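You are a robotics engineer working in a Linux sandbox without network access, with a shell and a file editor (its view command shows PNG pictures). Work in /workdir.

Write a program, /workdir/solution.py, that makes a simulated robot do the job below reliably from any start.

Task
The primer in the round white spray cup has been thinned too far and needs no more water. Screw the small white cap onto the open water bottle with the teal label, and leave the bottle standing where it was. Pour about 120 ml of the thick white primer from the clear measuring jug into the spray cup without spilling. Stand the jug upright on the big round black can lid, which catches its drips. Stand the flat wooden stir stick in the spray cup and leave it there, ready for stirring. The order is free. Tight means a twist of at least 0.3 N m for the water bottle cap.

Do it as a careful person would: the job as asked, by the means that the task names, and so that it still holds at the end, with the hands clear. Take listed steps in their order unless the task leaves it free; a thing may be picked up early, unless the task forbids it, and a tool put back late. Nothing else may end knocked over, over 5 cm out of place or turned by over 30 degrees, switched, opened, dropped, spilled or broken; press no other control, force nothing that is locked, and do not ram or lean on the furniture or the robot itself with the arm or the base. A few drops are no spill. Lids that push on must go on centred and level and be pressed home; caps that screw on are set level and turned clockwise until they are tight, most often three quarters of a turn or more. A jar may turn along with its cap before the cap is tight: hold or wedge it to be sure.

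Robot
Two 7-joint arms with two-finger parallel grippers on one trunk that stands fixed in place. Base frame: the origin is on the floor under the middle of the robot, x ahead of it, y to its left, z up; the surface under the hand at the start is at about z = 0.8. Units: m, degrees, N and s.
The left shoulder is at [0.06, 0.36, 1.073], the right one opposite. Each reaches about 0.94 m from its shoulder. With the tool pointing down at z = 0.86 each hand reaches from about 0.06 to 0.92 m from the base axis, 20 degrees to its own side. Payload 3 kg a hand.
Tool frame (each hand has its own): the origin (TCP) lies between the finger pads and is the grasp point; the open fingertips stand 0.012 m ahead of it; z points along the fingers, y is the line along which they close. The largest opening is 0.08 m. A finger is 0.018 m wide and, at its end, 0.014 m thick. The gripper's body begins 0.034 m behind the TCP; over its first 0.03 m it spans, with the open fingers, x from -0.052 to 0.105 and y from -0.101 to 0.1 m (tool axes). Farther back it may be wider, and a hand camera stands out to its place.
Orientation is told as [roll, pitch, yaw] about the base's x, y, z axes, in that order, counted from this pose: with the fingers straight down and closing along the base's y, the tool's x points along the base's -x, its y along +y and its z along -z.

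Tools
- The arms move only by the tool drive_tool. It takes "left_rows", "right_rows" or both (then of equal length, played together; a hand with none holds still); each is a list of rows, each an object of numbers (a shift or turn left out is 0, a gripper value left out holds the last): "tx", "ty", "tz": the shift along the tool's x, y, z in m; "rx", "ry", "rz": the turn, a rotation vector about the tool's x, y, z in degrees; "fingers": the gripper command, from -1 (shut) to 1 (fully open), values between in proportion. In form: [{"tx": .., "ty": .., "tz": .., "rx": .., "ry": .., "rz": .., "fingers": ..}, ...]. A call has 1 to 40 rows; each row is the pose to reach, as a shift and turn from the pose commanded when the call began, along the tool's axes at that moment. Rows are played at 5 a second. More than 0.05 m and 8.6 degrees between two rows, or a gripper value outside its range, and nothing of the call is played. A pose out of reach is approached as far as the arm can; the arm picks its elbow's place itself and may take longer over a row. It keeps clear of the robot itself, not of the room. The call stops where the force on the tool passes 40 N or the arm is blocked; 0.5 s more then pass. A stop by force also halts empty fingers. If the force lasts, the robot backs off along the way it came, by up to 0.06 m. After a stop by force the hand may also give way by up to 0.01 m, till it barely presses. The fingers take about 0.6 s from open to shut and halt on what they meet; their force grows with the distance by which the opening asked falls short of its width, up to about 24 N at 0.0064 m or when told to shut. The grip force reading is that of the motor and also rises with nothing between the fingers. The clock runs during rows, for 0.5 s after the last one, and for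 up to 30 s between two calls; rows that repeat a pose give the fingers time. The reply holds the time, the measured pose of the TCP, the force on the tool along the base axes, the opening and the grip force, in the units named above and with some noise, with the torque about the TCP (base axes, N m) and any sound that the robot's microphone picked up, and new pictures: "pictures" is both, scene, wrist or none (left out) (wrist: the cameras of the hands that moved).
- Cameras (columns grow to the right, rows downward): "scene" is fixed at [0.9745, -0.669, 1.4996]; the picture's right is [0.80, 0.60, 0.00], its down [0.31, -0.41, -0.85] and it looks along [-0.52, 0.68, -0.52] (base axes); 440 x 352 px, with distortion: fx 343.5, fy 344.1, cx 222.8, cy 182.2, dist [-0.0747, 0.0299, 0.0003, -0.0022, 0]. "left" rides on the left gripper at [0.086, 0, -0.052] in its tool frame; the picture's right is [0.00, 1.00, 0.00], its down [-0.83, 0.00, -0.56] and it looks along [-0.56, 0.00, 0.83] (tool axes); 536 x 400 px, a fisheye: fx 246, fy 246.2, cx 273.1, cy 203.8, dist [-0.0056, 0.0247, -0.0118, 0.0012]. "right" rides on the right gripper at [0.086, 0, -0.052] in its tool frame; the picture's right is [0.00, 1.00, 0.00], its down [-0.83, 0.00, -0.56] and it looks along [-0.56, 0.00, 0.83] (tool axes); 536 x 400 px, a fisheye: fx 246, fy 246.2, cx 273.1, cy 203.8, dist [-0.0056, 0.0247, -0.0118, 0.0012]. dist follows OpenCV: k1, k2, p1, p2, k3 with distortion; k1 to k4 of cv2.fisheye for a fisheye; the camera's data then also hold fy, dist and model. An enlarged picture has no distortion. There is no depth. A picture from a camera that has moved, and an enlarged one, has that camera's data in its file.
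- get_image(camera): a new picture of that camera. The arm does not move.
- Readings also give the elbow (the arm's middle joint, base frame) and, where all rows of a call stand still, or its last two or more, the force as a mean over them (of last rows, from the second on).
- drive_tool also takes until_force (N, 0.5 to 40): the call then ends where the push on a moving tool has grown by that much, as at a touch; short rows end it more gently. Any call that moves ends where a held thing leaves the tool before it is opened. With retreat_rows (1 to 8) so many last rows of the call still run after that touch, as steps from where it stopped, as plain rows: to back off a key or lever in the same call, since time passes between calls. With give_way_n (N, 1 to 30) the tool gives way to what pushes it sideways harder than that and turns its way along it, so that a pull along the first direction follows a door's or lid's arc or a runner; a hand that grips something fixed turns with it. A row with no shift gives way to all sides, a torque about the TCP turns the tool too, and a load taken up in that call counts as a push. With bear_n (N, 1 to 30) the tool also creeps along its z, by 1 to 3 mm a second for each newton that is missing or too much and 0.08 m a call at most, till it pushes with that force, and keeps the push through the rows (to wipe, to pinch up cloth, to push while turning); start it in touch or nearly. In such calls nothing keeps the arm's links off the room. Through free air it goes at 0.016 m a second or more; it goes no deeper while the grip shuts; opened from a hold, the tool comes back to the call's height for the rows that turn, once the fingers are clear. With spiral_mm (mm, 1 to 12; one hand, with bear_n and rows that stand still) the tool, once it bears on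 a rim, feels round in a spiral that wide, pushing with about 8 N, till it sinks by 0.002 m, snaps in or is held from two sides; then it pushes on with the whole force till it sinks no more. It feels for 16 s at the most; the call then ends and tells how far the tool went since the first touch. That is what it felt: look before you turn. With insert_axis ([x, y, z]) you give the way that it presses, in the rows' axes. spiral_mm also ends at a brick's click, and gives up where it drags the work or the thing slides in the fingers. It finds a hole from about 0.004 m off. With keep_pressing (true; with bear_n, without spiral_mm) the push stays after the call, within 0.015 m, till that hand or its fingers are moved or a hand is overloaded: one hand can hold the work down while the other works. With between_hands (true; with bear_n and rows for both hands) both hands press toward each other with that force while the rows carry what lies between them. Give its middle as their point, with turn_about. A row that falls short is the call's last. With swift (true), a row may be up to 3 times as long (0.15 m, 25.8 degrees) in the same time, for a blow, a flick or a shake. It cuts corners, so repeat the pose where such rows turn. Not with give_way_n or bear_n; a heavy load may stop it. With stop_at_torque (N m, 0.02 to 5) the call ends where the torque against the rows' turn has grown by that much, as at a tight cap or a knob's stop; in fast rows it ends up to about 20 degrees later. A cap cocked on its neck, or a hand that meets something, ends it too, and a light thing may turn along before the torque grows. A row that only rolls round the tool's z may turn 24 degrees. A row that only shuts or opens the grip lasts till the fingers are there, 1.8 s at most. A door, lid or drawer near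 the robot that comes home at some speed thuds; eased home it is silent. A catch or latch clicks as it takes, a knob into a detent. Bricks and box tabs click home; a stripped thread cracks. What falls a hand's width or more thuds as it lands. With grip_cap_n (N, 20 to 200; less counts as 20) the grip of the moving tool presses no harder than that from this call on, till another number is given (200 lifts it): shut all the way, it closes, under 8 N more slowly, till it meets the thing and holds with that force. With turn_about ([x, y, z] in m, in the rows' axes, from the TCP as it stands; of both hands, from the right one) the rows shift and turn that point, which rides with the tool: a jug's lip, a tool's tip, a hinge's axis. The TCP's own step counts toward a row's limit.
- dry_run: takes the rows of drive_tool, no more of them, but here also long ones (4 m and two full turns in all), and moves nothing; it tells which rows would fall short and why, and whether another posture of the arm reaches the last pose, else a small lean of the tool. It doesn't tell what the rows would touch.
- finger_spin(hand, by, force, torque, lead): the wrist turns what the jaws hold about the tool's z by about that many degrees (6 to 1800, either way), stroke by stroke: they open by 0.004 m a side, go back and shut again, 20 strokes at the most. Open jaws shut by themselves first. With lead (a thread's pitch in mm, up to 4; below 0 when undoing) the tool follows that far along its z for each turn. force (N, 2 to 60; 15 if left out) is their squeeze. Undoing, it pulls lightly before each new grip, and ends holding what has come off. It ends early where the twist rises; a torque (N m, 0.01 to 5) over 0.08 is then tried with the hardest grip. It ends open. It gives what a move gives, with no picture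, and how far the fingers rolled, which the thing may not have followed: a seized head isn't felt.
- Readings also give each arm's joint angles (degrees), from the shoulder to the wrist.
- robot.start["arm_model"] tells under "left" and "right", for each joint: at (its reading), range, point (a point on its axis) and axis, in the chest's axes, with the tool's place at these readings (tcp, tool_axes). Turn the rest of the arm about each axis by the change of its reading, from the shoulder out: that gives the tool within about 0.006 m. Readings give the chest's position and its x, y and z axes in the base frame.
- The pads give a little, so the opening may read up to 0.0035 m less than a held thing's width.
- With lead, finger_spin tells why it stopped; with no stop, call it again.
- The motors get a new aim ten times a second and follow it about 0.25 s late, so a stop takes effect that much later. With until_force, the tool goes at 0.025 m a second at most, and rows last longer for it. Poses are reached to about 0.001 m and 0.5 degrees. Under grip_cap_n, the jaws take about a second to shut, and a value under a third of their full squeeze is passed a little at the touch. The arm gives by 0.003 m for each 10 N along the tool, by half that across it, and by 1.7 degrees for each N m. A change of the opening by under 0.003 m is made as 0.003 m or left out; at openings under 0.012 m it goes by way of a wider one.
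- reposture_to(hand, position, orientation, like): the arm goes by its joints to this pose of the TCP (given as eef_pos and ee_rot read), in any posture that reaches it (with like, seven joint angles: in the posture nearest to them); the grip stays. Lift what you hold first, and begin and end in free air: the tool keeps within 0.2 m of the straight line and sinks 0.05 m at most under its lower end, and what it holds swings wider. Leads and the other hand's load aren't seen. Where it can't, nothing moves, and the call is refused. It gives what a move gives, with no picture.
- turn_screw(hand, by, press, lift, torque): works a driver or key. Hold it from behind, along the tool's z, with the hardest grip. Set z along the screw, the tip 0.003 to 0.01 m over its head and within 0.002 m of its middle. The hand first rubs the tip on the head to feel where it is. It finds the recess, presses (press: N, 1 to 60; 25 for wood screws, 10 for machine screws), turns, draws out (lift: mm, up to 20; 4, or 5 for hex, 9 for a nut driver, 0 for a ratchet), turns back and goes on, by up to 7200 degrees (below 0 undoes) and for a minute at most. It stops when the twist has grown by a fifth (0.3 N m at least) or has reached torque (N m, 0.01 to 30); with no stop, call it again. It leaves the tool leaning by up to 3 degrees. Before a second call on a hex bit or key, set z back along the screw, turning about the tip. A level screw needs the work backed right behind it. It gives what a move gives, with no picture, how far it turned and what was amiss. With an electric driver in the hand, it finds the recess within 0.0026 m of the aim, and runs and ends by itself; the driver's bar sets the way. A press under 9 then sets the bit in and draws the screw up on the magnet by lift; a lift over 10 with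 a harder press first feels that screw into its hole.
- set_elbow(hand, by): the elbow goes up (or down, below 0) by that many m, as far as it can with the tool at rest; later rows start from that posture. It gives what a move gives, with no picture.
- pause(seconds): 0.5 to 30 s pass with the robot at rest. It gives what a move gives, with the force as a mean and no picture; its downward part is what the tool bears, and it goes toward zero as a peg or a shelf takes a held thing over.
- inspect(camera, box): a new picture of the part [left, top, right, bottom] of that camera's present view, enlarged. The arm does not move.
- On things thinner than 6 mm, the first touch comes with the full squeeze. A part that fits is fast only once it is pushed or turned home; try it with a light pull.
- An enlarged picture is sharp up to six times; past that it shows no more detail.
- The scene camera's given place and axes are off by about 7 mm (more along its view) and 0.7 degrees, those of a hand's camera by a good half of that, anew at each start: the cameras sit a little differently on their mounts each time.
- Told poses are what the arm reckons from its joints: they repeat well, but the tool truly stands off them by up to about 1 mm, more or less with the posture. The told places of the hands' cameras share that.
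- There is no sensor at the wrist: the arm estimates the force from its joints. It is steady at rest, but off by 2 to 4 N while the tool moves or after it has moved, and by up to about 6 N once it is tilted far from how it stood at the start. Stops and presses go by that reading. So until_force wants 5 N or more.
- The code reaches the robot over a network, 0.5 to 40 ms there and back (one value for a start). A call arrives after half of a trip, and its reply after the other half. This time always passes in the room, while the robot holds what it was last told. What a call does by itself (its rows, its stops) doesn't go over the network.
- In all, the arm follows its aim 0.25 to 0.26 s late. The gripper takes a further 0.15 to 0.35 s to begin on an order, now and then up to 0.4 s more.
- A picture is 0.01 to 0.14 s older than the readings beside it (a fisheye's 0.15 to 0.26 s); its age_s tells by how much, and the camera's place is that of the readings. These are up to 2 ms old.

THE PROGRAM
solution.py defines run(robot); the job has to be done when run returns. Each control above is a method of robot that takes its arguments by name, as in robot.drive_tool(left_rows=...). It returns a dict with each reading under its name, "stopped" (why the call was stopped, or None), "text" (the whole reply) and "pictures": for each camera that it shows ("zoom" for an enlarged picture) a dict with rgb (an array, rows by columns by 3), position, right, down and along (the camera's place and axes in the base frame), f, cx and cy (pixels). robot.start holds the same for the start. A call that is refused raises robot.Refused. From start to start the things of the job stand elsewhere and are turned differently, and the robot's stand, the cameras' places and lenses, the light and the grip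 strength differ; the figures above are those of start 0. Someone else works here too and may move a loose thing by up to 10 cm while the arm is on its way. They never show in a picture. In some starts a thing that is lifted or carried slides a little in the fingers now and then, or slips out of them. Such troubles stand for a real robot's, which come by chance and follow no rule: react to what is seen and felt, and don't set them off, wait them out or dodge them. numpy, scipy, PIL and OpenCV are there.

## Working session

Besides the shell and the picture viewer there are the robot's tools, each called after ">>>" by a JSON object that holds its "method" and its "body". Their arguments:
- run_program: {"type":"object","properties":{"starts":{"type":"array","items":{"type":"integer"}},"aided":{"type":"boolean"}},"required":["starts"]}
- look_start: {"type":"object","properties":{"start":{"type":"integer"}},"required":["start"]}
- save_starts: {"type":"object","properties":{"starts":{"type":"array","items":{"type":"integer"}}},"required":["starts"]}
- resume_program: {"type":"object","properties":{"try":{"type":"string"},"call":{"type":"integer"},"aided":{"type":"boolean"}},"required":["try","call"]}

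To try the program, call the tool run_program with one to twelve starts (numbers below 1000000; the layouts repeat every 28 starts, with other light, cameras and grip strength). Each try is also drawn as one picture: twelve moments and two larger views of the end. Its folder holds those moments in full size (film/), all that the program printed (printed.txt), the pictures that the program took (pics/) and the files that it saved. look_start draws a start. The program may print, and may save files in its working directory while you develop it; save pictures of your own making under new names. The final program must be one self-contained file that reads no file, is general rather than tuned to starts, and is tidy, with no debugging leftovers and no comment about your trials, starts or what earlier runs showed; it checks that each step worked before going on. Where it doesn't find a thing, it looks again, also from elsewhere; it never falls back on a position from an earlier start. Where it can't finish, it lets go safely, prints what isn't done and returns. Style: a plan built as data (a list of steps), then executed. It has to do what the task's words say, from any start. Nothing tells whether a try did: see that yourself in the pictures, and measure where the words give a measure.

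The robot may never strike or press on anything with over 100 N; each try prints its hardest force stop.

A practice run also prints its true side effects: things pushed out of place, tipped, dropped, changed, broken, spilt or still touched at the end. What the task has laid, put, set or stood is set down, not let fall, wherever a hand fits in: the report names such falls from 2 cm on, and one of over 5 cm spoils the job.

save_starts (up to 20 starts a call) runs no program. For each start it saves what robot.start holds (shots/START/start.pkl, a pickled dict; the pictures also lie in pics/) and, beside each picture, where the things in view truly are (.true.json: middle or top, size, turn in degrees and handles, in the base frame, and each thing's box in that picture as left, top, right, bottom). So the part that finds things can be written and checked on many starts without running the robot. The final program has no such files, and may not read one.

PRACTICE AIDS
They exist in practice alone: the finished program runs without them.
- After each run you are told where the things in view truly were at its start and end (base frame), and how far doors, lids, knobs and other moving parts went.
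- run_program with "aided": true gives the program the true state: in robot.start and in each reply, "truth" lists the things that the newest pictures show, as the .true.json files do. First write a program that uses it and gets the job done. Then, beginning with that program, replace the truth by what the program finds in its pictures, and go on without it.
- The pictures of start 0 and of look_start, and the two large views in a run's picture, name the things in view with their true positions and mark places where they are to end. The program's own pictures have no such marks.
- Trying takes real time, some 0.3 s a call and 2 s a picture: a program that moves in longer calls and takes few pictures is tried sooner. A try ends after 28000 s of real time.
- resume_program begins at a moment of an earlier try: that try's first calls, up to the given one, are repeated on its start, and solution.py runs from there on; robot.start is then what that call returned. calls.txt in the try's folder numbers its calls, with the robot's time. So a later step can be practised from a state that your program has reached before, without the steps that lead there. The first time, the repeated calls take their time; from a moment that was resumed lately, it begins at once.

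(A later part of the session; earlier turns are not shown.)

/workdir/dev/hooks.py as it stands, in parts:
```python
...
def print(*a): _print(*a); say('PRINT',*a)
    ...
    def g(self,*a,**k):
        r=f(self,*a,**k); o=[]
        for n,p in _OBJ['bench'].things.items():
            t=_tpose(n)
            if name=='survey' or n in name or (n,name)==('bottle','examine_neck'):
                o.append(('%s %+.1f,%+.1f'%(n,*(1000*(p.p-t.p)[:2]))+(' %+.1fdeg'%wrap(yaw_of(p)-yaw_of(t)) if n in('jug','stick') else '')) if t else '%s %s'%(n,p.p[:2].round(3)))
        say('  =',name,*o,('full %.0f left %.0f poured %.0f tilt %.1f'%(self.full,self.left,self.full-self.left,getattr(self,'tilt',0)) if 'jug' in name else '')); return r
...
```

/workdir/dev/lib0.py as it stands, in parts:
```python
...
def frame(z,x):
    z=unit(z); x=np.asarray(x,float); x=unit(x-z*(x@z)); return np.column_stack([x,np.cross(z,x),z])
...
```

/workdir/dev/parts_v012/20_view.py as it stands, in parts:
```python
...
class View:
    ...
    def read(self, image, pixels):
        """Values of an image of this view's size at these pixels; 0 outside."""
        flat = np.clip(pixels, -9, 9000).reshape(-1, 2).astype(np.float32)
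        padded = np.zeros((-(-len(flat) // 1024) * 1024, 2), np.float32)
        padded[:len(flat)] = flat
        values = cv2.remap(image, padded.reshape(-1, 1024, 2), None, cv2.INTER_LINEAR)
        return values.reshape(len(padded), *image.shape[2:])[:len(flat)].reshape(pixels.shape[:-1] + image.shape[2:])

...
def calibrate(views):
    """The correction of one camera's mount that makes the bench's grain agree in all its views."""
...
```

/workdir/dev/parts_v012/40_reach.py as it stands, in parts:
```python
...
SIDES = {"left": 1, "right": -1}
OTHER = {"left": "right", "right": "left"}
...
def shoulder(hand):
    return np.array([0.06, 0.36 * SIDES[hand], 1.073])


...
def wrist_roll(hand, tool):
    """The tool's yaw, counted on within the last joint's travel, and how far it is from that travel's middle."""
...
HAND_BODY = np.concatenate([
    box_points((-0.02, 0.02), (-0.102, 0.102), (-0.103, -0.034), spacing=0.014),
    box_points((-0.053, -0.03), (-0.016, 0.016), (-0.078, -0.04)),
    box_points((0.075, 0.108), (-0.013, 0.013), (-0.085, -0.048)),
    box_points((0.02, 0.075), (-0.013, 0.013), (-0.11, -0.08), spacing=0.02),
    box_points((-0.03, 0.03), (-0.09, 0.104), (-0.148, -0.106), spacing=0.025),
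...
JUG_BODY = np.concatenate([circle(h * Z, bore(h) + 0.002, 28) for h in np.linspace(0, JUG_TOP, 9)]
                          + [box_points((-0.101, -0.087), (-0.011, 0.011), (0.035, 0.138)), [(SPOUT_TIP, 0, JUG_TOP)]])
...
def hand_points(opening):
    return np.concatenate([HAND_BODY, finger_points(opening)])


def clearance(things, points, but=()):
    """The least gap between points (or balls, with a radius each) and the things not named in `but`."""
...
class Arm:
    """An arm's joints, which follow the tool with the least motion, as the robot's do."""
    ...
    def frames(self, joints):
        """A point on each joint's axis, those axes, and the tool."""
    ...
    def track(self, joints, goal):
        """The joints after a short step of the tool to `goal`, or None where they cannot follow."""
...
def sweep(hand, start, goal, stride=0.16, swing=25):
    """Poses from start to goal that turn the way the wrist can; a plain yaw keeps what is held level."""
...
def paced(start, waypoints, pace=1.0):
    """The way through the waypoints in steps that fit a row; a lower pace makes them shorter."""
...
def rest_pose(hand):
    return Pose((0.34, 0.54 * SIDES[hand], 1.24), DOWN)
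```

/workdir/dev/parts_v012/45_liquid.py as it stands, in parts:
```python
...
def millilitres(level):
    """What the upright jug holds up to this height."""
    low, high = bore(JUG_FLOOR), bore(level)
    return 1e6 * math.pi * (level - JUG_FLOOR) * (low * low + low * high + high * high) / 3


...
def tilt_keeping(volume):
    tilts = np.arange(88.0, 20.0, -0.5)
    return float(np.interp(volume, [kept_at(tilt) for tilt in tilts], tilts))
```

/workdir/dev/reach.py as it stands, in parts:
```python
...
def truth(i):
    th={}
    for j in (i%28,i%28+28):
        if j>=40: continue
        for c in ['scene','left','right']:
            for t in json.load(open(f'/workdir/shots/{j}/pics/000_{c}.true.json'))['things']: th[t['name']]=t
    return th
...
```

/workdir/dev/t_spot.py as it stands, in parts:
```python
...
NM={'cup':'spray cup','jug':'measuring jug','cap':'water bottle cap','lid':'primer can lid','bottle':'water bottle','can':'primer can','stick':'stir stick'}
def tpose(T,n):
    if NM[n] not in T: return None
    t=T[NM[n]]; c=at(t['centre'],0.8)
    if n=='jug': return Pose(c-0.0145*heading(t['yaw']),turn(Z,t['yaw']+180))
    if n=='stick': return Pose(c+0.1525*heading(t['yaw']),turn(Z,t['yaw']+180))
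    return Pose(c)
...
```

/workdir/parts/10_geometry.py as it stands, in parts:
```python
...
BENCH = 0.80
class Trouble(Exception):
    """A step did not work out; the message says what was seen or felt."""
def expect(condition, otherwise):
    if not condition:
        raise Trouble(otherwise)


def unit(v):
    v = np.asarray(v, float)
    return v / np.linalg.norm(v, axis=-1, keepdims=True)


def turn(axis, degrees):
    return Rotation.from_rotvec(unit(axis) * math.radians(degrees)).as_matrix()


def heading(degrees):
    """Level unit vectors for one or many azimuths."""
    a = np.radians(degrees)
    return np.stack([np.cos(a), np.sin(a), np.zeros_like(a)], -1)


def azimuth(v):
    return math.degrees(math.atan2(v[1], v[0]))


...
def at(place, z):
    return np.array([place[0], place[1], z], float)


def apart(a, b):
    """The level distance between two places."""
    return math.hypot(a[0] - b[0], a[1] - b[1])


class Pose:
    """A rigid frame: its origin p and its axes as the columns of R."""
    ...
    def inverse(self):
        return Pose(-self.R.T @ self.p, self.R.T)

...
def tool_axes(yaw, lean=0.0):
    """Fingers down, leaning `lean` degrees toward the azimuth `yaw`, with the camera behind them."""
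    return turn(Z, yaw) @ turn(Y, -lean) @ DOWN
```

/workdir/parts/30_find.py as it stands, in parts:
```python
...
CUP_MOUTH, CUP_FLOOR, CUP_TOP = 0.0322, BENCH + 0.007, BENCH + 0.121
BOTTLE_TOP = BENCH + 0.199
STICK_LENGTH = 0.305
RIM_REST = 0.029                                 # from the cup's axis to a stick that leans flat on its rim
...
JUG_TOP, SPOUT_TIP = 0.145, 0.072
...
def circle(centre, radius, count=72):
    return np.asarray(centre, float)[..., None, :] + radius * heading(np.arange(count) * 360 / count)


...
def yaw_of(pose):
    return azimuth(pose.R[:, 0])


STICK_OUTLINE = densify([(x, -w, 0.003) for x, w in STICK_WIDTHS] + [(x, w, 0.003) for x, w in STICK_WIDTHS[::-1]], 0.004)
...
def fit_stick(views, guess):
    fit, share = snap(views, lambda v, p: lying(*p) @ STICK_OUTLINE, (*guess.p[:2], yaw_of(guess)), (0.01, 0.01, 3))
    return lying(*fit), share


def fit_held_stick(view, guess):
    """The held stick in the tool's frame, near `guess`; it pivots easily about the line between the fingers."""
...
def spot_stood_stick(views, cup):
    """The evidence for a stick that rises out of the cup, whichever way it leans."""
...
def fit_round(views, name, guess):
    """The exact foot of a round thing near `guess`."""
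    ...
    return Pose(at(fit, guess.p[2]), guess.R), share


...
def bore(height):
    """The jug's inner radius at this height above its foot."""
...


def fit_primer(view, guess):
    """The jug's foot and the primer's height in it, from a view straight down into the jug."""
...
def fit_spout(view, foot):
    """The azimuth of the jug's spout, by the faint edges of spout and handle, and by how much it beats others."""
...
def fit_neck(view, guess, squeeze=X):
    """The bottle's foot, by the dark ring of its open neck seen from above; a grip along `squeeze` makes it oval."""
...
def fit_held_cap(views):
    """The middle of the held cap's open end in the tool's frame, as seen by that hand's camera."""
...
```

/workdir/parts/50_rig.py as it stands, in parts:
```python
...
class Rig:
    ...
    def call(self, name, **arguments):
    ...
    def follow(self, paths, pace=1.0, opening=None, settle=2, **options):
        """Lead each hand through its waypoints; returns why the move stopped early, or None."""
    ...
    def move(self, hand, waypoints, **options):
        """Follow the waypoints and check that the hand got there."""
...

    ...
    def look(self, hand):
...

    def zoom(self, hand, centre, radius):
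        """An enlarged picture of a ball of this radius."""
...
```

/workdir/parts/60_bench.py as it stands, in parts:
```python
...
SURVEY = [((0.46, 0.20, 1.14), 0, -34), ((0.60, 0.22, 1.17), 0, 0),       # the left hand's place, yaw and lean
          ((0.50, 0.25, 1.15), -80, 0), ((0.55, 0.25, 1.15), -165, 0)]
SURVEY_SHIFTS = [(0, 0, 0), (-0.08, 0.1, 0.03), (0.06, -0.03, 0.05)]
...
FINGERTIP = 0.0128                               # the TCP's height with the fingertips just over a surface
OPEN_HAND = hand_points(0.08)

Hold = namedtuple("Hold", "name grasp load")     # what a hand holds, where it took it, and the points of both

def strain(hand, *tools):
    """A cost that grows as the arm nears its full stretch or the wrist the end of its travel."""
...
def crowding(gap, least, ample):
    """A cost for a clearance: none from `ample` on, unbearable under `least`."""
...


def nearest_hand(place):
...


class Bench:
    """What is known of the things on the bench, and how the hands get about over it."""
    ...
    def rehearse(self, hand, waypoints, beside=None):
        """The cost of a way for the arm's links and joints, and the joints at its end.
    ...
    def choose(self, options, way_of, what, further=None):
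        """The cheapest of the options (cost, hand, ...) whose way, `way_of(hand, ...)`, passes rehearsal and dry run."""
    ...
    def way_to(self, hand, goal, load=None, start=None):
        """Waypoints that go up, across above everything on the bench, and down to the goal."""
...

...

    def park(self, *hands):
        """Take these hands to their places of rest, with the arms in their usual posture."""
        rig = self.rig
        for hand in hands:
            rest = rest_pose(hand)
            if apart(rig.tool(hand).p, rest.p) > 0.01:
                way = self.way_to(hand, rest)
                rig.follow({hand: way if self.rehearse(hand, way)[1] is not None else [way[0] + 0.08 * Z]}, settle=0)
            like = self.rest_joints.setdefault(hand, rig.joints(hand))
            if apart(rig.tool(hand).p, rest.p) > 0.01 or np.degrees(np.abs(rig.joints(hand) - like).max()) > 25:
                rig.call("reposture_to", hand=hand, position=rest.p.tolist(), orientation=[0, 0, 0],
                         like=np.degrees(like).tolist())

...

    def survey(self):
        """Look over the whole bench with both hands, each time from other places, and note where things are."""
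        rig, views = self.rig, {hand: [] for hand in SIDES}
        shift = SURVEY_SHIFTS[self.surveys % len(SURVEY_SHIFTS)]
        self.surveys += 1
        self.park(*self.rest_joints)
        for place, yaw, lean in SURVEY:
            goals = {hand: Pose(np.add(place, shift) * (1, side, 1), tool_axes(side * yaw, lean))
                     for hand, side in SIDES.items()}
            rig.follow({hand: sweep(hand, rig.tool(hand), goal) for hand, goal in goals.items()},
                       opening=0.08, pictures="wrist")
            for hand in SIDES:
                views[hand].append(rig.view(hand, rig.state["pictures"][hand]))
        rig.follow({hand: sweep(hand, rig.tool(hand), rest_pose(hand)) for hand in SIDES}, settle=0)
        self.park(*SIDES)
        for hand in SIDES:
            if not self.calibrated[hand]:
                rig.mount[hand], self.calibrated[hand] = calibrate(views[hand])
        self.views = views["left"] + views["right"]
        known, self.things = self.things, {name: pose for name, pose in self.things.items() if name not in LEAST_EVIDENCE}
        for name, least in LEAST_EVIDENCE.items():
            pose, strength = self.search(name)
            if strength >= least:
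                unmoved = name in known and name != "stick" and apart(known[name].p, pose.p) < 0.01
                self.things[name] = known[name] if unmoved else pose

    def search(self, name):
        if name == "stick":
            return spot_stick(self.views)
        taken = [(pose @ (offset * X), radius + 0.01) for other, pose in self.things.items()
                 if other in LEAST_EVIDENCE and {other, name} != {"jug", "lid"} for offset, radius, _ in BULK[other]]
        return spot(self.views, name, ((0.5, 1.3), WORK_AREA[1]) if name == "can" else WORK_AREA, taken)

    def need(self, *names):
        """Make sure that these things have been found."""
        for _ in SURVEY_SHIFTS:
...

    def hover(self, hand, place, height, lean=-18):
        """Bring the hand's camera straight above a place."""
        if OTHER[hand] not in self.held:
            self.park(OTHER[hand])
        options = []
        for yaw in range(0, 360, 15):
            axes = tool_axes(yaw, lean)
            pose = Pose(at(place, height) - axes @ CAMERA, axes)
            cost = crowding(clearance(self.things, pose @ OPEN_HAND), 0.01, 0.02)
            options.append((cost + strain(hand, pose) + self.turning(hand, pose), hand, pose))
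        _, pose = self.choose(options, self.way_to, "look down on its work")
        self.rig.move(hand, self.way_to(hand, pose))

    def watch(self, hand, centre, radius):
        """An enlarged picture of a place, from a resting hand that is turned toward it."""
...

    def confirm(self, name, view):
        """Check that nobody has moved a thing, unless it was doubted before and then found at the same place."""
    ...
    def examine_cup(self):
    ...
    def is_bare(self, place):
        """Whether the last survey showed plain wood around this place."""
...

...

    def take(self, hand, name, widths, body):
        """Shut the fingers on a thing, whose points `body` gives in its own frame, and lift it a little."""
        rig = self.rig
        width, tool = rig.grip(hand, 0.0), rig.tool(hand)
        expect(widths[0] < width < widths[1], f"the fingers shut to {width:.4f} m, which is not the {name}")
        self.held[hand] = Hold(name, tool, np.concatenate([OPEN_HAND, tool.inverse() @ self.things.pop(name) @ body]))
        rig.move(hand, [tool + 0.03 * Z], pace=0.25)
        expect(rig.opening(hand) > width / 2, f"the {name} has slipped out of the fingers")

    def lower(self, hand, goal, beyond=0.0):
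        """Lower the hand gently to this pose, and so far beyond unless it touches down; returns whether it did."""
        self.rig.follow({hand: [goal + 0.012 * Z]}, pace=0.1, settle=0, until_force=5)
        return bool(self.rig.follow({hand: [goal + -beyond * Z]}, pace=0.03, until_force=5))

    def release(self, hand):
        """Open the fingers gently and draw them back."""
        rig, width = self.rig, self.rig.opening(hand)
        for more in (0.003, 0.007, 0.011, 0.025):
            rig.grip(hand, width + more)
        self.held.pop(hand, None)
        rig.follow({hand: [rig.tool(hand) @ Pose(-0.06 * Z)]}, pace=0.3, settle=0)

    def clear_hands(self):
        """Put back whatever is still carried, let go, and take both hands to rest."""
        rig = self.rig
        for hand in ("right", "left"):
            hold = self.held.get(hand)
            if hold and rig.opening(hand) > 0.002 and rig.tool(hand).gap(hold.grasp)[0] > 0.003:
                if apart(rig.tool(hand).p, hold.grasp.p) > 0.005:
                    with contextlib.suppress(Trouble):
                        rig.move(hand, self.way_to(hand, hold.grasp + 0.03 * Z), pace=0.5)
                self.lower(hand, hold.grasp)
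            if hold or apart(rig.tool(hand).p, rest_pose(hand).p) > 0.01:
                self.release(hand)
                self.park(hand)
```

```bash
cd /workdir && python - <<'E'
def sub(path, old, new, count=1):
    s=open(path).read(); assert old in s, (path, old); open(path,'w').write(s.replace(old,new,count))
f='parts/60_bench.py'
s=open(f).read()
a=s.index('    def survey(self):'); b=s.index('    def search(self, name):')
s=s[:a]+'''    def survey(self):
        """Look over the whole bench with the free hands, each time from other places, and note where things are."""
        rig, views = self.rig, {hand: [] for hand in SIDES if hand not in self.held}
        shift = SURVEY_SHIFTS[self.surveys % len(SURVEY_SHIFTS)]
        if self.surveys:
            self.park(*views)
        self.surveys += 1
        for place, yaw, lean in SURVEY:
            goals = {hand: Pose(np.add(place, shift) * (1, SIDES[hand], 1), tool_axes(SIDES[hand] * yaw, lean))
                     for hand in views}
            rig.follow({hand: sweep(hand, rig.tool(hand), goal) for hand, goal in goals.items()},
                       opening=0.08, pictures="wrist")
            for hand in views:
                views[hand].append(rig.view(hand, rig.state["pictures"][hand]))
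        rig.follow({hand: sweep(hand, rig.tool(hand), rest_pose(hand)) for hand in views}, settle=0)
        self.park(*views)
        for hand in views:
            if not self.calibrated[hand]:
                rig.mount[hand], self.calibrated[hand] = calibrate(views[hand])
        self.views = list(itertools.chain(*views.values()))
        self.note_things()

    def note_things(self):
        """Find the things in the survey's views; what one hand alone fails to see is taken to be still there."""
        known, carried = self.things, [hold.name for hold in self.held.values()]
        self.things = {name: pose for name, pose in known.items() if name not in LEAST_EVIDENCE}
        for name in (name for name in LEAST_EVIDENCE if name not in carried):
            pose, strength = self.search(name)
            if strength >= LEAST_EVIDENCE[name]:
                unmoved = name in known and name != "stick" and apart(known[name].p, pose.p) < 0.01
                self.things[name] = known[name] if unmoved else pose
            elif carried and name in known:
                self.things[name] = known[name]

'''+s[b:]
s=s.replace('''        if OTHER[hand] not in self.held:
            self.park(OTHER[hand])
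        options = []
        for yaw in range(0, 360, 15):
            axes''','''        options = []
        for yaw in range(0, 360, 15):
            axes''')
s=s.replace('''Hold = namedtuple("Hold", "name grasp load")     # what a hand holds, where it took it, and the points of both''',
 '''# What a hand holds, where that stood, the tool's pose as it took it, and the points of both in the tool's frame.
Hold = namedtuple("Hold", "name stood grasp load")''')
s=s.replace('''            rest = rest_pose(hand)
            if apart(rig.tool(hand).p, rest.p) > 0.01:
                way''','''            rest = rest_pose(hand)
            if not self.is_resting(hand):
                way''').replace('if apart(rig.tool(hand).p, rest.p) > 0.01 or np.degrees','if not self.is_resting(hand) or np.degrees')
s=s.replace('''    def park(self, *hands):''','''    def is_resting(self, hand):
        return apart(self.rig.tool(hand).p, rest_pose(hand).p) < 0.01

    def park(self, *hands):''')
a=s.index('    def take(self, hand')
s=s[:a]+'''    def take(self, hand, name, widths, body):
        """Shut the fingers on a thing, whose points `body` gives in its own frame, and lift it a little."""
        rig = self.rig
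        width, tool = rig.grip(hand, 0.0), rig.tool(hand)
        expect(widths[0] < width < widths[1], f"the fingers shut to {width:.4f} m, which is not the {name}")
        stood = self.things.pop(name)
        self.held[hand] = Hold(name, stood, tool, np.concatenate([OPEN_HAND, tool.inverse() @ stood @ body]))
        rig.move(hand, [tool + 0.03 * Z], pace=0.25)
        expect(self.carries(hand), f"the {name} has slipped out of the fingers")

    def carries(self, hand):
        hold = self.held.get(hand)
        return bool(hold) and self.rig.opening(hand) > 0.002 and self.rig.tool(hand).gap(hold.grasp)[0] > 0.003

    def lower(self, hand, goal, beyond=0.0):
        """Lower the hand gently to this pose and so far beyond, or until it touches down."""
        self.rig.follow({hand: [goal + -beyond * Z]}, pace=0.035, until_force=5)

    def release(self, hand):
        """Open the fingers gently and draw them back."""
        rig, width = self.rig, self.rig.opening(hand)
        for more in (0.003, 0.007, 0.011, 0.025):
            rig.grip(hand, width + more)
        self.held.pop(hand, None)
        rig.follow({hand: [rig.tool(hand) @ Pose(-0.06 * Z)]}, pace=0.3, settle=0)

    def put_down(self, hand, room=0.0):
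        """Set what the hand carries on a free place near its old one, if possible with this much room to tall things."""
        hold, options = self.held[hand], []
        for far, way in [(0, 0), *itertools.product((0.04, 0.07, 0.1, 0.15, 0.2), range(0, 360, 20))]:
            goal = hold.grasp + far * heading(way)
            if not far or self.is_bare(goal.p):
                gap = min(clearance(self.things, (goal + up * Z) @ hold.load) for up in (0, 0.05))
                cramped = max(0.0, room - clearance(self.things, at(goal.p, BENCH)[None], ["stick", "lid"]))
                options.append((3 * far + 10 * cramped + min(crowding(gap, 0.004, 0.025), 20), hand, goal))

        def way_of(hand, goal):
            return self.way_to(hand, goal) + [Pose(goal.p, tool_axes(wrist_roll(hand, goal)[0]))]

        goal = hold.grasp
        with contextlib.suppress(Trouble):
            _, goal = self.choose(options, way_of, "a free place")
        if not self.rig.follow({hand: self.way_to(hand, goal + 0.02 * Z)}, pace=0.5):
            self.lower(hand, goal, 0.01 if hold.name == "jug" else 0.0)
            self.things[hold.name] = hold.stood + (goal.p - hold.grasp.p)
        self.release(hand)

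    def clear_hands(self):
        """Let go, set down whatever is still carried, and take both hands to rest."""
        rig = self.rig
        for hand in sorted(SIDES, key=lambda hand: -rig.tool(hand).p[2]):
            if self.carries(hand):
                aside = Pose(rest_pose(hand).p, self.held[hand].grasp.R)
                rig.follow({hand: self.way_to(hand, Pose(aside.p, turn(Z, -wrist_roll(hand, aside)[1]) @ aside.R))}, pace=0.6)
            if not self.carries(hand) and (hand in self.held or not self.is_resting(hand)):
                self.release(hand)
                self.park(hand)
        for hand in list(self.held):
            self.survey()
            self.put_down(hand)
            self.park(hand)
'''
open(f,'w').write(s)
E
cat > parts/70_primer.py <<'E'


# ----------------------------------------------------------------------------- pouring the primer

PORTION, PORTION_SLACK = 120.0, 12.0             # ml
LID_TOP = BENCH + 0.008


def jug_grip(around, lean, flipped):
    """The tool in the jug's frame when it pinches the wall `around` degrees from the handle."""
    out, height = heading(180 + around), JUG_TOP - (0.024 - 0.0003 * abs(lean))
    z = unit(-Z - 0.066 * out)
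    y = unit(out - z * (out @ z)) * (-1 if flipped else 1)
    z = turn(y, lean) @ z
    return Pose((bore(height) + 0.001) * out + height * Z, np.column_stack([np.cross(y, z), y, z]))


def sag(grip, volume):
    """By how many degrees the tilted jug hangs farther over than the hand that holds it."""
    return 0.0036 * volume - 0.02 * abs(math.degrees(math.asin(grip.R[2, 0])))


def pouring(cup, way, tilt, above=0.022):
    """The jug with its spout over the cup's mouth, pointing along the azimuth `way`."""
    spout = Pose(at(cup.p, CUP_TOP + above) + 0.002 * heading(way), turn(Z, way) @ turn(Y, tilt))
    return spout @ Pose((-SPOUT_TIP, 0, -JUG_TOP))


class Primer:
    """Pours by the jug's tilt, measures by the level left in it, and stands the jug on the lid."""

    def __init__(self, bench):
        self.bench, self.rig = bench, bench.rig
        self.hand = self.grip = self.way = None
        self.full = self.left = None             # ml in the jug at first and now
        self.aimed = None                        # ml that the last pour was to leave in it

    def is_poured(self):
        return self.full is not None and self.full - self.left > PORTION - PORTION_SLACK

    def is_on_lid(self):
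        things = self.bench.things
        return "jug" in things and "lid" in things and apart(things["jug"].p, things["lid"].p) < 0.02

    def examine_jug(self):
        """Look straight down into the jug for its place, its spout and the primer's level."""
        bench = self.bench
        bench.need("jug", "lid")
        foot, lid = bench.things["jug"].p, bench.things["lid"].p
        on_lid = apart(foot, lid) < 0.084
        foot = at(foot, LID_TOP if on_lid else BENCH)
        hand = nearest_hand(lid)                 # one camera measures before and after, so that its error cancels
        if apart(shoulder(hand), foot) > 0.75:
            hand = OTHER[hand]
        bench.park(OTHER[hand])
        bench.hover(hand, foot, 1.17)
        view = self.rig.zoom(hand, foot + 0.13 * Z, 0.098)
        found, level, share = fit_primer(view, Pose(foot))
        expect(share > 0.5 and apart(found, foot) < 0.02, "the jug is not where it was")
        spout, lead = fit_spout(view, found)
        expect(lead > 0.1, "the jug's spout cannot be made out")
        if on_lid:
            bench.confirm("lid", view)
        bench.things["jug"], self.left = Pose(found, turn(Z, spout)), millilitres(level)
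        self.full = self.full or self.left

    def grips(self, hand):
        """The ways for a hand to take the jug and later stand it on the lid, each with its cost."""
        things, fingers = self.bench.things, hand_points(0.03)
        lid = [Pose(at(things["lid"].p, LID_TOP), turn(Z, yaw)) for yaw in range(0, 360, 30)]
        for around, lean, flipped in itertools.product((26, -26, 36, -36, 50, -50), (0, 12, -12, 22, -22), (False, True)):
            grip = jug_grip(around, lean, flipped)
            grasp = things["jug"] @ grip
            cost = (abs(around) / 50 + abs(lean) / 60 + strain(hand, grasp, grasp + 0.23 * Z)
                    + min(strain(hand, jug @ grip, jug @ grip + 0.22 * Z) for jug in lid)
                    + crowding(clearance(things, grasp @ fingers, ["jug"]), 0.006, 0.03))
            if cost < math.inf:
                yield cost, grip

    def plan_pour(self):
        bench = self.bench
        bench.need("jug", "cup", "lid", "bottle")
        bench.examine_cup()
        bench.park(*SIDES)
        jug, cup, options = bench.things["jug"], bench.things["cup"], []
        for hand in SIDES:
            home = azimuth(shoulder(hand) - cup.p)
            for (cost, grip), way in itertools.product(self.grips(hand), home + np.arange(-90, 91, 15)):
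                poses = [pouring(cup, way, 45, 0.19), pouring(cup, way, 52), pouring(cup, way, 78)]
                cost += strain(hand, *(pose @ grip for pose in poses)) + abs(abs(way - home) - 50) / 200
                if cost < math.inf:
                    points = np.concatenate([grip @ HAND_BODY[::3], JUG_BODY[::2]])
                    gap = min(clearance(bench.things, pose @ points, ["jug", "cup"]) for pose in poses)
                    options.append((cost + crowding(gap, 0.015, 0.06), hand, grip, way))

        def way_of(hand, grip, way):
            load = np.concatenate([OPEN_HAND, grip.inverse() @ JUG_BODY])
            return (bench.way_to(hand, jug @ grip) + bench.way_to(hand, pouring(cup, way, 45, 0.06) @ grip, load, jug @ grip)
                    + [pouring(cup, way, tilt) @ grip for tilt in (52, 78)])

        self.hand, self.grip, self.way = bench.choose(options, way_of, "pour")

    def plan_carry(self):
        bench = self.bench
        bench.park(*SIDES)
        jug, options = bench.things["jug"], [(cost, hand, grip) for hand in SIDES for cost, grip in self.grips(hand)]
        self.hand, self.grip = bench.choose(options, lambda hand, grip: bench.way_to(hand, jug @ grip), "the jug")

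    def take_jug(self):
        bench, rig, hand = self.bench, self.rig, self.hand
        grasp = bench.things["jug"] @ self.grip
        rig.move(hand, bench.way_to(hand, grasp + 0.05 * Z), opening=0.028)
        bench.confirm("jug", rig.look(hand))
        rig.move(hand, [grasp], pace=0.3, until_force=8)
        bench.take(hand, "jug", (0.002, 0.009), JUG_BODY)

    def tip_jug(self):
        """Tilt the jug over the cup just so far that the portion runs out, and wait until it has."""
        bench, rig, hand = self.bench, self.rig, self.hand
        cup, keep = bench.things["cup"], self.full - PORTION

        def tilted(*tilts, above=0.022):
            return [pouring(cup, self.way, tilt, above) @ self.grip for tilt in tilts]

        if self.aimed is not None:               # the last pour fell short: make up for most of its error
            keep -= 0.6 * (self.left - self.aimed)
        ready, tilt = tilt_keeping(self.left) - 9, tilt_keeping(keep) - sag(self.grip, keep)
        rig.move(hand, bench.way_to(hand, *tilted(45, above=0.06)), pace=0.6)
        bench.confirm("cup", bench.watch(OTHER[hand], cup.p + 0.06 * Z, 0.12))
        rig.move(hand, tilted(ready), pace=0.3)
        try:
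            for tilts, seconds in ((np.linspace(ready, tilt - 1, 30)[1:], 3), ([tilt], 13)):
                rig.move(hand, tilted(*tilts))
                rig.call("pause", seconds=seconds)
            self.aimed = keep
        finally:
            rig.follow({hand: tilted(ready)}, pace=0.25)
            rig.call("pause", seconds=4)         # the last drips fall into the cup
        rig.move(hand, tilted(45, above=0.06), pace=0.3, settle=0)

    def stand_jug(self):
        bench, rig, hand, grip = self.bench, self.rig, self.hand, self.grip
        lid, points, options = bench.things["lid"], np.concatenate([grip @ HAND_BODY[::2], JUG_BODY]), []
        for yaw in range(0, 360, 15):
            jug = Pose(at(lid.p, LID_TOP), turn(Z, yaw))
            options.append((strain(hand, jug @ grip, jug @ grip + 0.22 * Z) + bench.turning(hand, jug @ grip)
                            + crowding(clearance(bench.things, jug @ points, ["lid", "stick"]), 0.01, 0.06), hand, jug))
        _, jug = bench.choose(options, lambda hand, jug: bench.way_to(hand, jug @ grip), "the lid")
        rig.move(hand, bench.way_to(hand, jug @ grip + 0.03 * Z), pace=0.6)
        bench.confirm("lid", bench.watch(OTHER[hand], lid.p, 0.13))
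        bench.lower(hand, jug @ grip, 0.004)
        bench.release(hand)
        bench.things["jug"] = jug
E
cat > parts/75_cap.py <<'E'


# ----------------------------------------------------------------------------- capping the bottle

SCREWER, HOLDER = "right", "left"
CAP_BODY = circle(0.005 * Z, 0.015, 8)
SEATED = BOTTLE_TOP - 0.0048                     # the height of the cap's open end when it rests on the thread
TWIST = 0.45                                     # N m, with a margin over the 0.3 that count as tight
LEAST_TURN = 150                                 # degrees; a cap that binds sooner sits cocked


class Cap:
    """One hand holds the bottle while the other seats the cap and screws it tight."""

    def __init__(self, bench):
        self.bench, self.rig = bench, bench.rig
        self.on_neck = self.tight = False
        self.turned = 0.0

    def is_tight(self):
        return self.on_neck and self.tight

    def examine_bottle(self):
        self.bench.need("bottle")
        self.bench.park(HOLDER)
        self.examine_neck()

    def examine_neck(self):
        """Look straight down on the bottle for its exact place, and whether the cap is on it."""
        bench, bottle = self.bench, self.bench.things["bottle"]
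        bench.hover(SCREWER, bottle.p, 1.125)
        view = self.rig.zoom(SCREWER, at(bottle.p, BOTTLE_TOP), 0.03)
        found, share = fit_neck(view, bottle, unit(at(self.rig.tool(HOLDER).R[:, 1], 0)))
        capped = share < 0.3
        if capped:
            found, share = fit_round([view], "cap", Pose(at(bottle.p, SEATED)))
        expect(share >= 0.3, "the bottle is not where it was")
        bench.things["bottle"], self.on_neck = Pose(at(found.p, BENCH)), capped

    def examine_cap(self):
        bench = self.bench
        bench.need("cap", "bottle")
        cap = bench.things["cap"]
        bench.hover(SCREWER, cap.p, 1.12)
        found, share = fit_round([self.rig.zoom(SCREWER, cap.p, 0.04)], "cap", cap)
        expect(share > 0.4, "the cap is not where it was")
        bench.things["cap"] = found

    def grasp_cap(self):
        """Take the cap from the bench, leaning the hand only where it must; returns that lean."""
        bench, rig = self.bench, self.rig
        self.examine_cap()
        cap, points, options = bench.things["cap"], hand_points(0.046), []
        for yaw, lean in itertools.product(range(0, 360, 15), (0, 8, -8, 15, -15, -25)):
            grasp = Pose(cap.p + (FINGERTIP + 0.0001 * abs(lean)) * Z, tool_axes(yaw, lean))
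            gap = min(clearance(bench.things, (grasp + up * Z) @ points, ["cap"]) for up in (0, 0.05))
            options.append((3 * bool(lean) + abs(lean) / 30 + strain(SCREWER, grasp) + crowding(gap, 0.004, 0.025)
                            + bench.turning(SCREWER, grasp), SCREWER, grasp, lean))
        _, grasp, lean = bench.choose(options, lambda hand, grasp, _: bench.way_to(hand, grasp), "the cap")
        rig.move(SCREWER, bench.way_to(SCREWER, grasp + 0.03 * Z), opening=0.046)
        bench.confirm("cap", rig.zoom(SCREWER, cap.p, 0.04))
        rig.move(SCREWER, [grasp], pace=0.15, until_force=8)
        bench.take(SCREWER, "cap", (0.026, 0.033), CAP_BODY)
        return lean

    def take_cap(self):
        """Take the cap with the fingers straight down; where the bottle is in the way, shift the cap first."""
        if self.on_neck:
            return
        for _ in range(3):
            if not self.grasp_cap():
                return
            self.bench.put_down(SCREWER, room=0.14)
        raise Trouble("there is no room to take the cap level")

    def held_cap(self):
        """Where the cap's open end is in the tool's frame."""
        rig = self.rig
        expect(rig.opening(SCREWER) > 0.026, "the cap has slipped out of the fingers")
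        offset, share = fit_held_cap([rig.zoom(SCREWER, rig.tool(SCREWER) @ (0.008 * Z), 0.025)])
        return offset if share > 0.4 else FINGERTIP * Z

    def screwing_pose(self):
        neck = at(self.bench.things["bottle"].p, SEATED + FINGERTIP)
        return Pose(neck, tool_axes(azimuth(neck - shoulder(SCREWER)) - 45 * SIDES[SCREWER]))

    def hold_bottle(self):
        bench, rig = self.bench, self.rig
        bench.park(SCREWER)
        bottle, options = bench.things["bottle"], []
        out = azimuth(bottle.p - shoulder(HOLDER))
        for way, (lean, roll, height) in itertools.product(out + np.arange(-80, 81, 10), ((76, 0, 0.905), (86, 180, 0.89))):
            grasp = Pose(at(bottle.p, height) - 0.005 * heading(way), tool_axes(way, lean) @ turn(Z, roll))
            before = grasp + -0.06 * heading(way)
            gap = min(clearance(bench.things, pose @ OPEN_HAND, ["bottle"]) for pose in (grasp, before))
            options.append((strain(HOLDER, grasp, before) + crowding(gap, 0.012, 0.05) + roll / 360, HOLDER, before, grasp))
        screwing = self.screwing_pose()
        turning = bench.way_to(SCREWER, screwing) + [screwing @ Pose(R=turn(Z, angle)) for angle in (60, 0, -60)]
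        _, before, grasp = bench.choose(options, lambda hand, before, grasp: bench.way_to(hand, before) + [grasp],
                                        "hold the bottle", lambda joints: bench.rehearse(SCREWER, turning, joints)[0])
        rig.move(HOLDER, bench.way_to(HOLDER, before), opening=0.08)
        self.examine_neck()
        shift = bench.things["bottle"].p - bottle.p
        rig.move(HOLDER, [before + shift, grasp + shift], pace=0.2, until_force=8)
        rig.grip(HOLDER, 0.056)                  # lightly for now: a firm grip presses the neck oval
        bench.held[HOLDER] = Hold("bottle", bench.things["bottle"], rig.tool(HOLDER), OPEN_HAND)
        self.examine_neck()

    def seat_cap(self):
        """Set the cap on the neck and feel round until it has sunk onto the thread."""
        bench, rig = self.bench, self.rig
        if SCREWER not in bench.held:
            return
        self.turned, self.tight = 0.0, False
        for _ in range(3):
            seat = self.screwing_pose() @ Pose(-self.held_cap()[1] * Y)
            rig.move(SCREWER, sweep(SCREWER, rig.tool(SCREWER), seat + 0.04 * Z) + [seat + 0.02 * Z], pace=0.5)
            bench.lower(SCREWER, seat, 0.004)
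            rig.call("drive_tool", **{f"{SCREWER}_rows": [{"tz": 0.0}] * 3}, bear_n=8, spiral_mm=4)
            if -0.004 < rig.tool(SCREWER).p[2] - self.held_cap()[2] - SEATED < 0.0022:
                rig.grip(SCREWER, 0.042)
                del bench.held[SCREWER]
                return
            rig.move(SCREWER, [rig.tool(SCREWER) + 0.02 * Z], pace=0.2)
        raise Trouble("the cap does not sink onto the neck")

    def tighten(self):
        bench, rig, screwing = self.bench, self.rig, self.screwing_pose()
        expect(rig.grip(HOLDER, 0.048) > 0.05, "the bottle is not between the fingers")
        if apart(rig.tool(SCREWER).p, screwing.p) > 0.012:
            rig.move(SCREWER, sweep(SCREWER, rig.tool(SCREWER), screwing + 0.03 * Z), pace=0.5, opening=0.042)
        rig.move(SCREWER, [screwing], pace=0.15, until_force=8)
        reply = rig.call("finger_spin", hand=SCREWER, by=540, force=24, torque=TWIST, lead=3)
        self.turned += reply["fingers rolled"]
        expect("torque asked" in (reply["stopped"] or ""), f"the cap did not come tight: {reply['stopped']}")
        if self.turned < LEAST_TURN:
            rig.call("finger_spin", hand=SCREWER, by=-self.turned - 45, force=40, lead=-3)
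            self.turned = 0.0
            raise Trouble("the cap bound too soon and was turned back")
        self.tight = True
        rig.move(SCREWER, [rig.tool(SCREWER) + 0.04 * Z], pace=0.4)
        bench.park(SCREWER)
        bench.release(HOLDER)
E
cat > parts/80_stick.py <<'E'


# ----------------------------------------------------------------------------- standing the stick

STICK_LEAN = 3.0                                 # degrees; at twice that its tip slides across the cup's floor
PINCH = 0.011 * Z                                # where the fingertips hold the stick's edges


def stick_in_cup(cup, way, side, grip):
    """The tool's poses with the stick on the cup's floor: in the middle, and pushed against the rim.

    The fingers point along the azimuth `way`; `side` is 1 for the far rim and -1 for the near one.
    The stick is held a little past upright, so that it is the rim that tips it to its lean.
    """
    pinch = grip @ PINCH
    middle = Pose(at(cup.p, CUP_FLOOR + pinch[0]), turn(Z, way) @ turn(Y, -90 - side)) @ Pose(-pinch) @ grip
    out = RIM_REST + (CUP_FLOOR + pinch[0] - CUP_TOP) * math.tan(math.radians(STICK_LEAN))
    return middle, middle + side * out * heading(way)


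class Stick:
    """Takes the stick by its edges, turns it upright and stands it on the cup's floor, paddle down."""

    def __init__(self, bench):
        self.bench, self.rig = bench, bench.rig
        self.hand = self.grip = self.way = self.side = None
        self.standing = False

    def is_standing(self):
        return self.standing

    def examine_stick(self):
        """See whether the stick stands in the cup; if not, find exactly where it lies."""
        bench = self.bench
        if "stood stick" in bench.things:
            bench.park(*SIDES)
            cup = bench.things["stood stick"]
            self.standing = spot_stood_stick([bench.watch(hand, cup.p + 0.17 * Z, 0.19) for hand in SIDES], cup) > 0.55
            if self.standing:
                return
        bench.need("stick")
        stick = bench.things["stick"]
        middle = stick @ (STICK_LENGTH / 2 * X)
        hand = nearest_hand(middle)
        bench.park(OTHER[hand])
        bench.hover(hand, middle, 1.14, -28)
        found, share = fit_stick([self.rig.zoom(hand, middle, 0.17)], stick)
        expect(share > 0.6, "the stick is not where it was")
        bench.things["stick"] = found
        bench.things.pop("stood stick", None)

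    def way_over_cup(self, hand, start, grip, middle):
        load = np.concatenate([OPEN_HAND, grip.inverse() @ STICK_OUTLINE])
        return self.bench.way_to(hand, middle + 0.14 * Z, load, start)

    def plan(self):
        bench = self.bench
        bench.examine_cup()
        bench.need("stick")
        bench.park(*SIDES)
        stick, cup = bench.things["stick"], bench.things["cup"]
        points, options = hand_points(0.044), []
        for hand, along, yaw in itertools.product(SIDES, (0.205, 0.242, 0.285), (180, 0)):
            grip = Pose((along, 0, FINGERTIP), tool_axes(yaw))
            cost = ((along - 0.205) * 5 + strain(hand, stick @ grip)
                    + crowding(clearance(bench.things, stick @ grip @ points, ["stick"]), 0.004, 0.025))
            for way, side in itertools.product(azimuth(cup.p - shoulder(hand)) + np.arange(-90, 91, 15), (1, -1)):
                middle, tool = stick_in_cup(cup, way, side, grip)
                total = cost + strain(hand, middle, tool, middle + 0.22 * Z) + 0.2 * (side < 0)
                if total < math.inf:
                    gap = min(clearance(bench.things, pose @ points) for pose in (middle, tool, tool @ Pose(-0.06 * Z)))
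                    options.append((total + crowding(gap, 0.012, 0.03), hand, grip, way, side))

        def way_of(hand, grip, way, side):
            middle, tool = stick_in_cup(cup, way, side, grip)
            return bench.way_to(hand, stick @ grip) + self.way_over_cup(hand, stick @ grip, grip, middle) + [middle, tool]

        self.hand, self.grip, self.way, self.side = bench.choose(options, way_of, "stand the stick")

    def take_stick(self):
        bench, rig, hand = self.bench, self.rig, self.hand
        grasp = bench.things["stick"] @ self.grip
        rig.move(hand, bench.way_to(hand, grasp + 0.03 * Z), opening=0.044)
        bench.confirm("stick", rig.look(hand))
        rig.move(hand, [grasp], pace=0.15, until_force=8)
        bench.take(hand, "stick", (0.018, 0.031), STICK_OUTLINE)

    def stand_stick(self):
        bench, rig, hand = self.bench, self.rig, self.hand
        cup = bench.things["cup"]
        middle, _ = stick_in_cup(cup, self.way, self.side, self.grip)
        rig.move(hand, self.way_over_cup(hand, rig.tool(hand), self.grip, middle), pace=0.8)
        bench.confirm("cup", bench.watch(OTHER[hand], cup.p + 0.06 * Z, 0.12))
        seen, share = fit_held_stick(rig.look(hand), self.grip.inverse())
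        middle, tool = stick_in_cup(cup, self.way, self.side, seen.inverse() if share > 0.5 else self.grip)
        rig.move(hand, [middle + 0.135 * Z, middle + 0.014 * Z], pace=0.3, until_force=8)
        rig.move(hand, [tool + 0.01 * Z], pace=0.1)
        expect(bench.carries(hand), "the stick has slipped out of the fingers")
        bench.lower(hand, tool, 0.012)
        bench.release(hand)
        bench.things["stood stick"] = cup
E
cat > parts/90_run.py <<'E'


# ----------------------------------------------------------------------------- the plan

Step = namedtuple("Step", "title look is_done actions")
ATTEMPTS = 5


def make_plan(bench):
    primer, cap, stick = Primer(bench), Cap(bench), Stick(bench)
    return [
        Step("pour about 120 ml of primer into the spray cup", primer.examine_jug, primer.is_poured,
             [primer.plan_pour, primer.take_jug, primer.tip_jug, primer.stand_jug]),
        Step("stand the jug on the can lid", primer.examine_jug, primer.is_on_lid,
             [primer.plan_carry, primer.take_jug, primer.stand_jug]),
        Step("screw the cap onto the water bottle", cap.examine_bottle, cap.is_tight,
             [cap.take_cap, cap.hold_bottle, cap.seat_cap, cap.tighten]),
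        Step("stand the stir stick in the spray cup", stick.examine_stick, stick.is_standing,
             [stick.plan, stick.take_stick, stick.stand_stick]),
    ]


def carry_out(step, bench):
    """Look and act in turn until the step is seen to be done; after trouble, clear the hands and survey afresh."""
    for attempts_left in range(ATTEMPTS, -1, -1):
        try:
            step.look()
            if step.is_done():
                return True
            for action in step.actions if attempts_left else ():
                action()
        except Trouble as trouble:
            print(f"{step.title}: {trouble}")
            bench.clear_hands()
            bench.survey()
    return False


def run(robot):
    bench = Bench(robot)
    plan, done = make_plan(bench), []
    try:
        for step in plan:
            if carry_out(step, bench):
                done.append(step)
        bench.clear_hands()
    except Trouble as trouble:
        print(f"giving up: {trouble}")
    for step in plan:
        print(f"{'done' if step in done else 'NOT DONE'}: {step.title}")
E
```

```text
(no output)
```

```bash
cd /workdir && cat > dev/t_plan.py <<'E'
# offline planning test with a fake rig that tracks by the arm model
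exec(open('/workdir/dev/t_spot.py').read().split("if __name__")[0])
from reach import truth
class FakeRig(Rig):
    def __init__(s,S):
        chest=Pose(S['chest position'],np.transpose(S['chest axes'])); s.arms={h:Arm(S['arm_model'][h],chest) for h in SIDES}
        s.q={h:np.radians(S[h+'_joint angles']) for h in SIDES}; s.state={}; s.w={h:0.08 for h in SIDES}; s.mount={h:np.zeros(6) for h in SIDES}
    def tool(s,h): return s.arms[h].frames(s.q[h])[2]
    def joints(s,h): return s.q[h]
    def opening(s,h): return s.w[h]
    def can_follow(s,h,w): return True
    def follow(s,paths,pace=1,opening=None,settle=2,**o):
        for h,w in paths.items():
            for p in paced(s.tool(h),w):
                q=s.arms[h].track(s.q[h],p)
                if q is None: OUT.append('SHORT '+sys._getframe(1).f_code.co_name+'<'+sys._getframe(2).f_code.co_name); return 'short'
                s.q[h]=q
    def call(s,name,**a):
        if name=='reposture_to': s.q[a['hand']]=np.radians(a['like'])
        if 'spiral_mm' in a: s.follow({'right':[s.tool('right')+0.004*Z]})
        return {'stopped':'torque asked','fingers rolled':250}
    def grip(s,h,o): return {'take_jug':0.005}.get(sys._getframe(2).f_code.co_name,0.029 if o==0 else 0.054)
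    def look(s,h): pass
    def zoom(s,*a): pass
def say(*a): pass
OUT=[]; LEVEL=[0.047]
fit_round=lambda v,n,g:(g,1); fit_primer=lambda v,g:(g.p,LEVEL[0],1); fit_neck=lambda v,g,s=0:(g,1); fit_stick=lambda v,g:(g,1); fit_held_cap=lambda v:(np.array([0,0,.0128]),1)
fit_cup=lambda v,g:(g,1); fit_held_stick=lambda v,g:(g,1); spot_stood_stick=lambda v,c:1
def fakebench(i):
    S=pickle.load(open(f'shots/{i}/start.pkl','rb')); T=truth(i); j=Bench.__new__(Bench); j.rig=FakeRig(S); j.rest_joints={}; j.held={}; j.doubted={}
    j.things={n:tpose(T,n) for n in NM if NM[n] in T}
    j.things['cap']=j.things['lid']+(-0.01,-0.53,0); x0=j.things['cap'].p[0]
    j.is_bare=lambda p:x0-0.12<p[0]<x0+0.03
    for h in SIDES:
        j.rig.follow({h:sweep(h,j.rig.tool(h),rest_pose(h))}); j.rest_joints[h]=j.rig.q[h]
    return j
_ch=Bench.choose
def choose(self,options,way_of,what,further=None):
    t0=time.time(); o=_ch(self,options,way_of,what,further); c=[x[0] for x in options if all(a is b or np.isscalar(a) and a==b for a,b in zip(x[1:],o))][0]
    r=self.rehearse(o[0],way_of(*o))[0]
    if 'look' not in what: OUT.append('%s[%s] %.1f+%.1f'%(what[-7:],o[0][0],c,r)+(' a%.3f s%d'%(o[1].p[0],o[3]) if 'stick' in what else '')+(' %.0fs'%(time.time()-t0) if time.time()-t0>3 else ''))
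    return o
Bench.choose=choose
if __name__=='__main__':
  for i in map(int,sys.argv[1:]):
    j=fakebench(i); OUT.clear(); t0=time.time()
    fit_spout=lambda v,f:(yaw_of(j.things['jug']),1)
    plan=make_plan(j)
    for step in plan[:1]+plan[2:]:
        try:
            for a in [step.look,*step.actions,step.look]: a()
        except Trouble as e:
            OUT.append('FAIL '+a.__name__+' '+str(e)); j.held={}
            for h in SIDES: j.rig.q[h]=j.rest_joints[h]
    print(i,' | '.join(OUT),'%.0fs'%(time.time()-t0),flush=True)
E
(python dev/t_plan.py $(seq 0 13) > /tmp/a.txt 2>&1 &  python dev/t_plan.py $(seq 14 27) > /tmp/b.txt 2>&1; wait); cat /tmp/a.txt /tmp/b.txt
```

```text
0 pour[l] 1.6+0.0 | the lid[l] 0.0+0.0 | the cap[r] 4.4+0.9 | e place[r] 0.4+0.5 | the cap[r] 0.1+0.2 |  bottle[l] 0.0+0.0 | e stick[l] 0.0+0.2 a0.205 s1 3s
1 pour[r] 0.6+0.0 | the lid[r] 0.7+0.0 | the cap[r] 0.3+0.2 |  bottle[l] 0.0+0.0 | e stick[r] 0.0+0.0 a0.205 s1 3s
2 pour[r] 1.2+0.0 | the lid[r] 0.0+0.0 | the cap[r] 4.6+0.9 | e place[r] 0.4+0.7 | the cap[r] 0.0+0.4 |  bottle[l] 0.8+0.0 | e stick[r] 0.4+0.0 a0.285 s1 3s
3 pour[l] 0.5+0.0 | the lid[l] 0.0+0.0 | the cap[r] 0.1+0.0 |  bottle[l] 0.5+0.2 | e stick[l] 0.4+0.0 a0.242 s-1 3s
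4 pour[r] 0.5+0.0 | the lid[r] 0.2+0.0 | the cap[r] 0.2+0.5 |  bottle[l] 0.9+0.0 | e stick[l] 0.4+0.3 a0.285 s1 4s
5 pour[l] 0.5+0.0 | the lid[l] 0.0+0.0 | the cap[r] 4.1+0.3 | e place[r] 0.4+0.0 | the cap[r] 0.0+0.1 |  bottle[l] 0.9+0.0 | e stick[l] 1.1+0.2 a0.205 s1 4s
6 pour[l] 0.9+0.0 | the lid[l] 0.0+0.0 | the cap[r] 0.1+0.0 |  bottle[l] 0.0+0.5 | e stick[r] 0.4+0.0 a0.285 s1 3s
7 pour[r] 0.8+0.0 | the lid[r] 0.1+0.0 | the cap[r] 4.2+0.9 | e place[r] 0.3+0.9 | the cap[r] 0.1+0.3 |  bottle[l] 0.8+0.0 | e stick[l] 0.4+0.0 a0.242 s1 4s
8 pour[l] 0.6+0.0 | the lid[l] 0.0+0.0 | the cap[r] 0.0+0.0 |  bottle[l] 0.1+0.9 | e stick[l] 0.4+0.0 a0.285 s1 3s
9 pour[l] 0.7+0.0 | the lid[l] 0.0+0.0 | the cap[r] 0.1+0.7 |  bottle[l] 0.5+0.0 | e stick[l] 0.0+0.0 a0.205 s1 3s
10 pour[l] 0.5+0.0 | the lid[l] 0.0+0.0 | the cap[r] 0.5+0.4 |  bottle[l] 0.2+0.3 | e stick[l] 0.0+0.0 a0.205 s1 3s
11 pour[r] 0.7+0.0 | the lid[r] 0.0+0.0 | the cap[r] 0.1+0.8 |  bottle[l] 0.9+0.0 | e stick[r] 0.4+0.0 a0.285 s1 3s
12 pour[l] 0.5+0.0 | the lid[l] 0.0+0.0 | the cap[r] 0.2+0.0 |  bottle[l] 0.9+0.3 | e stick[l] 0.0+0.0 a0.205 s1 3s
13 pour[l] 1.0+0.0 | the lid[l] 0.1+0.0 | the cap[r] 0.1+0.3 |  bottle[l] 0.0+1.0 | e stick[l] 0.2+0.0 a0.242 s1 3s
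14 pour[r] 2.0+0.0 | the lid[r] 0.1+0.0 | the cap[r] 0.3+0.4 |  bottle[l] 0.5+0.0 | e stick[r] 0.1+0.0 a0.205 s1 2s
15 pour[r] 1.0+0.0 | the lid[r] 0.4+0.0 | the cap[r] 4.0+0.3 | e place[r] 0.4+0.0 | the cap[r] 0.0+0.0 |  bottle[l] 0.0+0.3 | e stick[l] 0.0+0.0 a0.205 s1 3s
16 pour[r] 1.1+0.0 | the lid[r] 0.0+0.0 | the cap[r] 1.0+0.8 |  bottle[l] 0.0+0.6 | e stick[r] 0.7+0.0 a0.242 s-1 2s
Traceback (most recent call last):
  File "/workdir/dev/t_plan.py", line 51, in <module>
    for a in [step.look,*step.actions,step.look]: a()
                                                  ~^^
  File "/workdir/parts/75_cap.py", line 71, in take_cap
    if not self.grasp_cap():
           ~~~~~~~~~~~~~~^^
  File "/workdir/parts/75_cap.py", line 52, in grasp_cap
    self.examine_cap()
    ~~~~~~~~~~~~~~~~^^
  File "/workdir/parts/75_cap.py", line 42, in examine_cap
    bench.need("cap", "bottle")
    ~~~~~~~~~~^^^^^^^^^^^^^^^^^
  File "/workdir/parts/60_bench.py", line 162, in need
    self.survey()
    ~~~~~~~~~~~^^
  File "/workdir/parts/60_bench.py", line 120, in survey
    shift = SURVEY_SHIFTS[self.surveys % len(SURVEY_SHIFTS)]
                          ^^^^^^^^^^^^
AttributeError: 'Bench' object has no attribute 'surveys'. Did you mean: 'survey'?
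```

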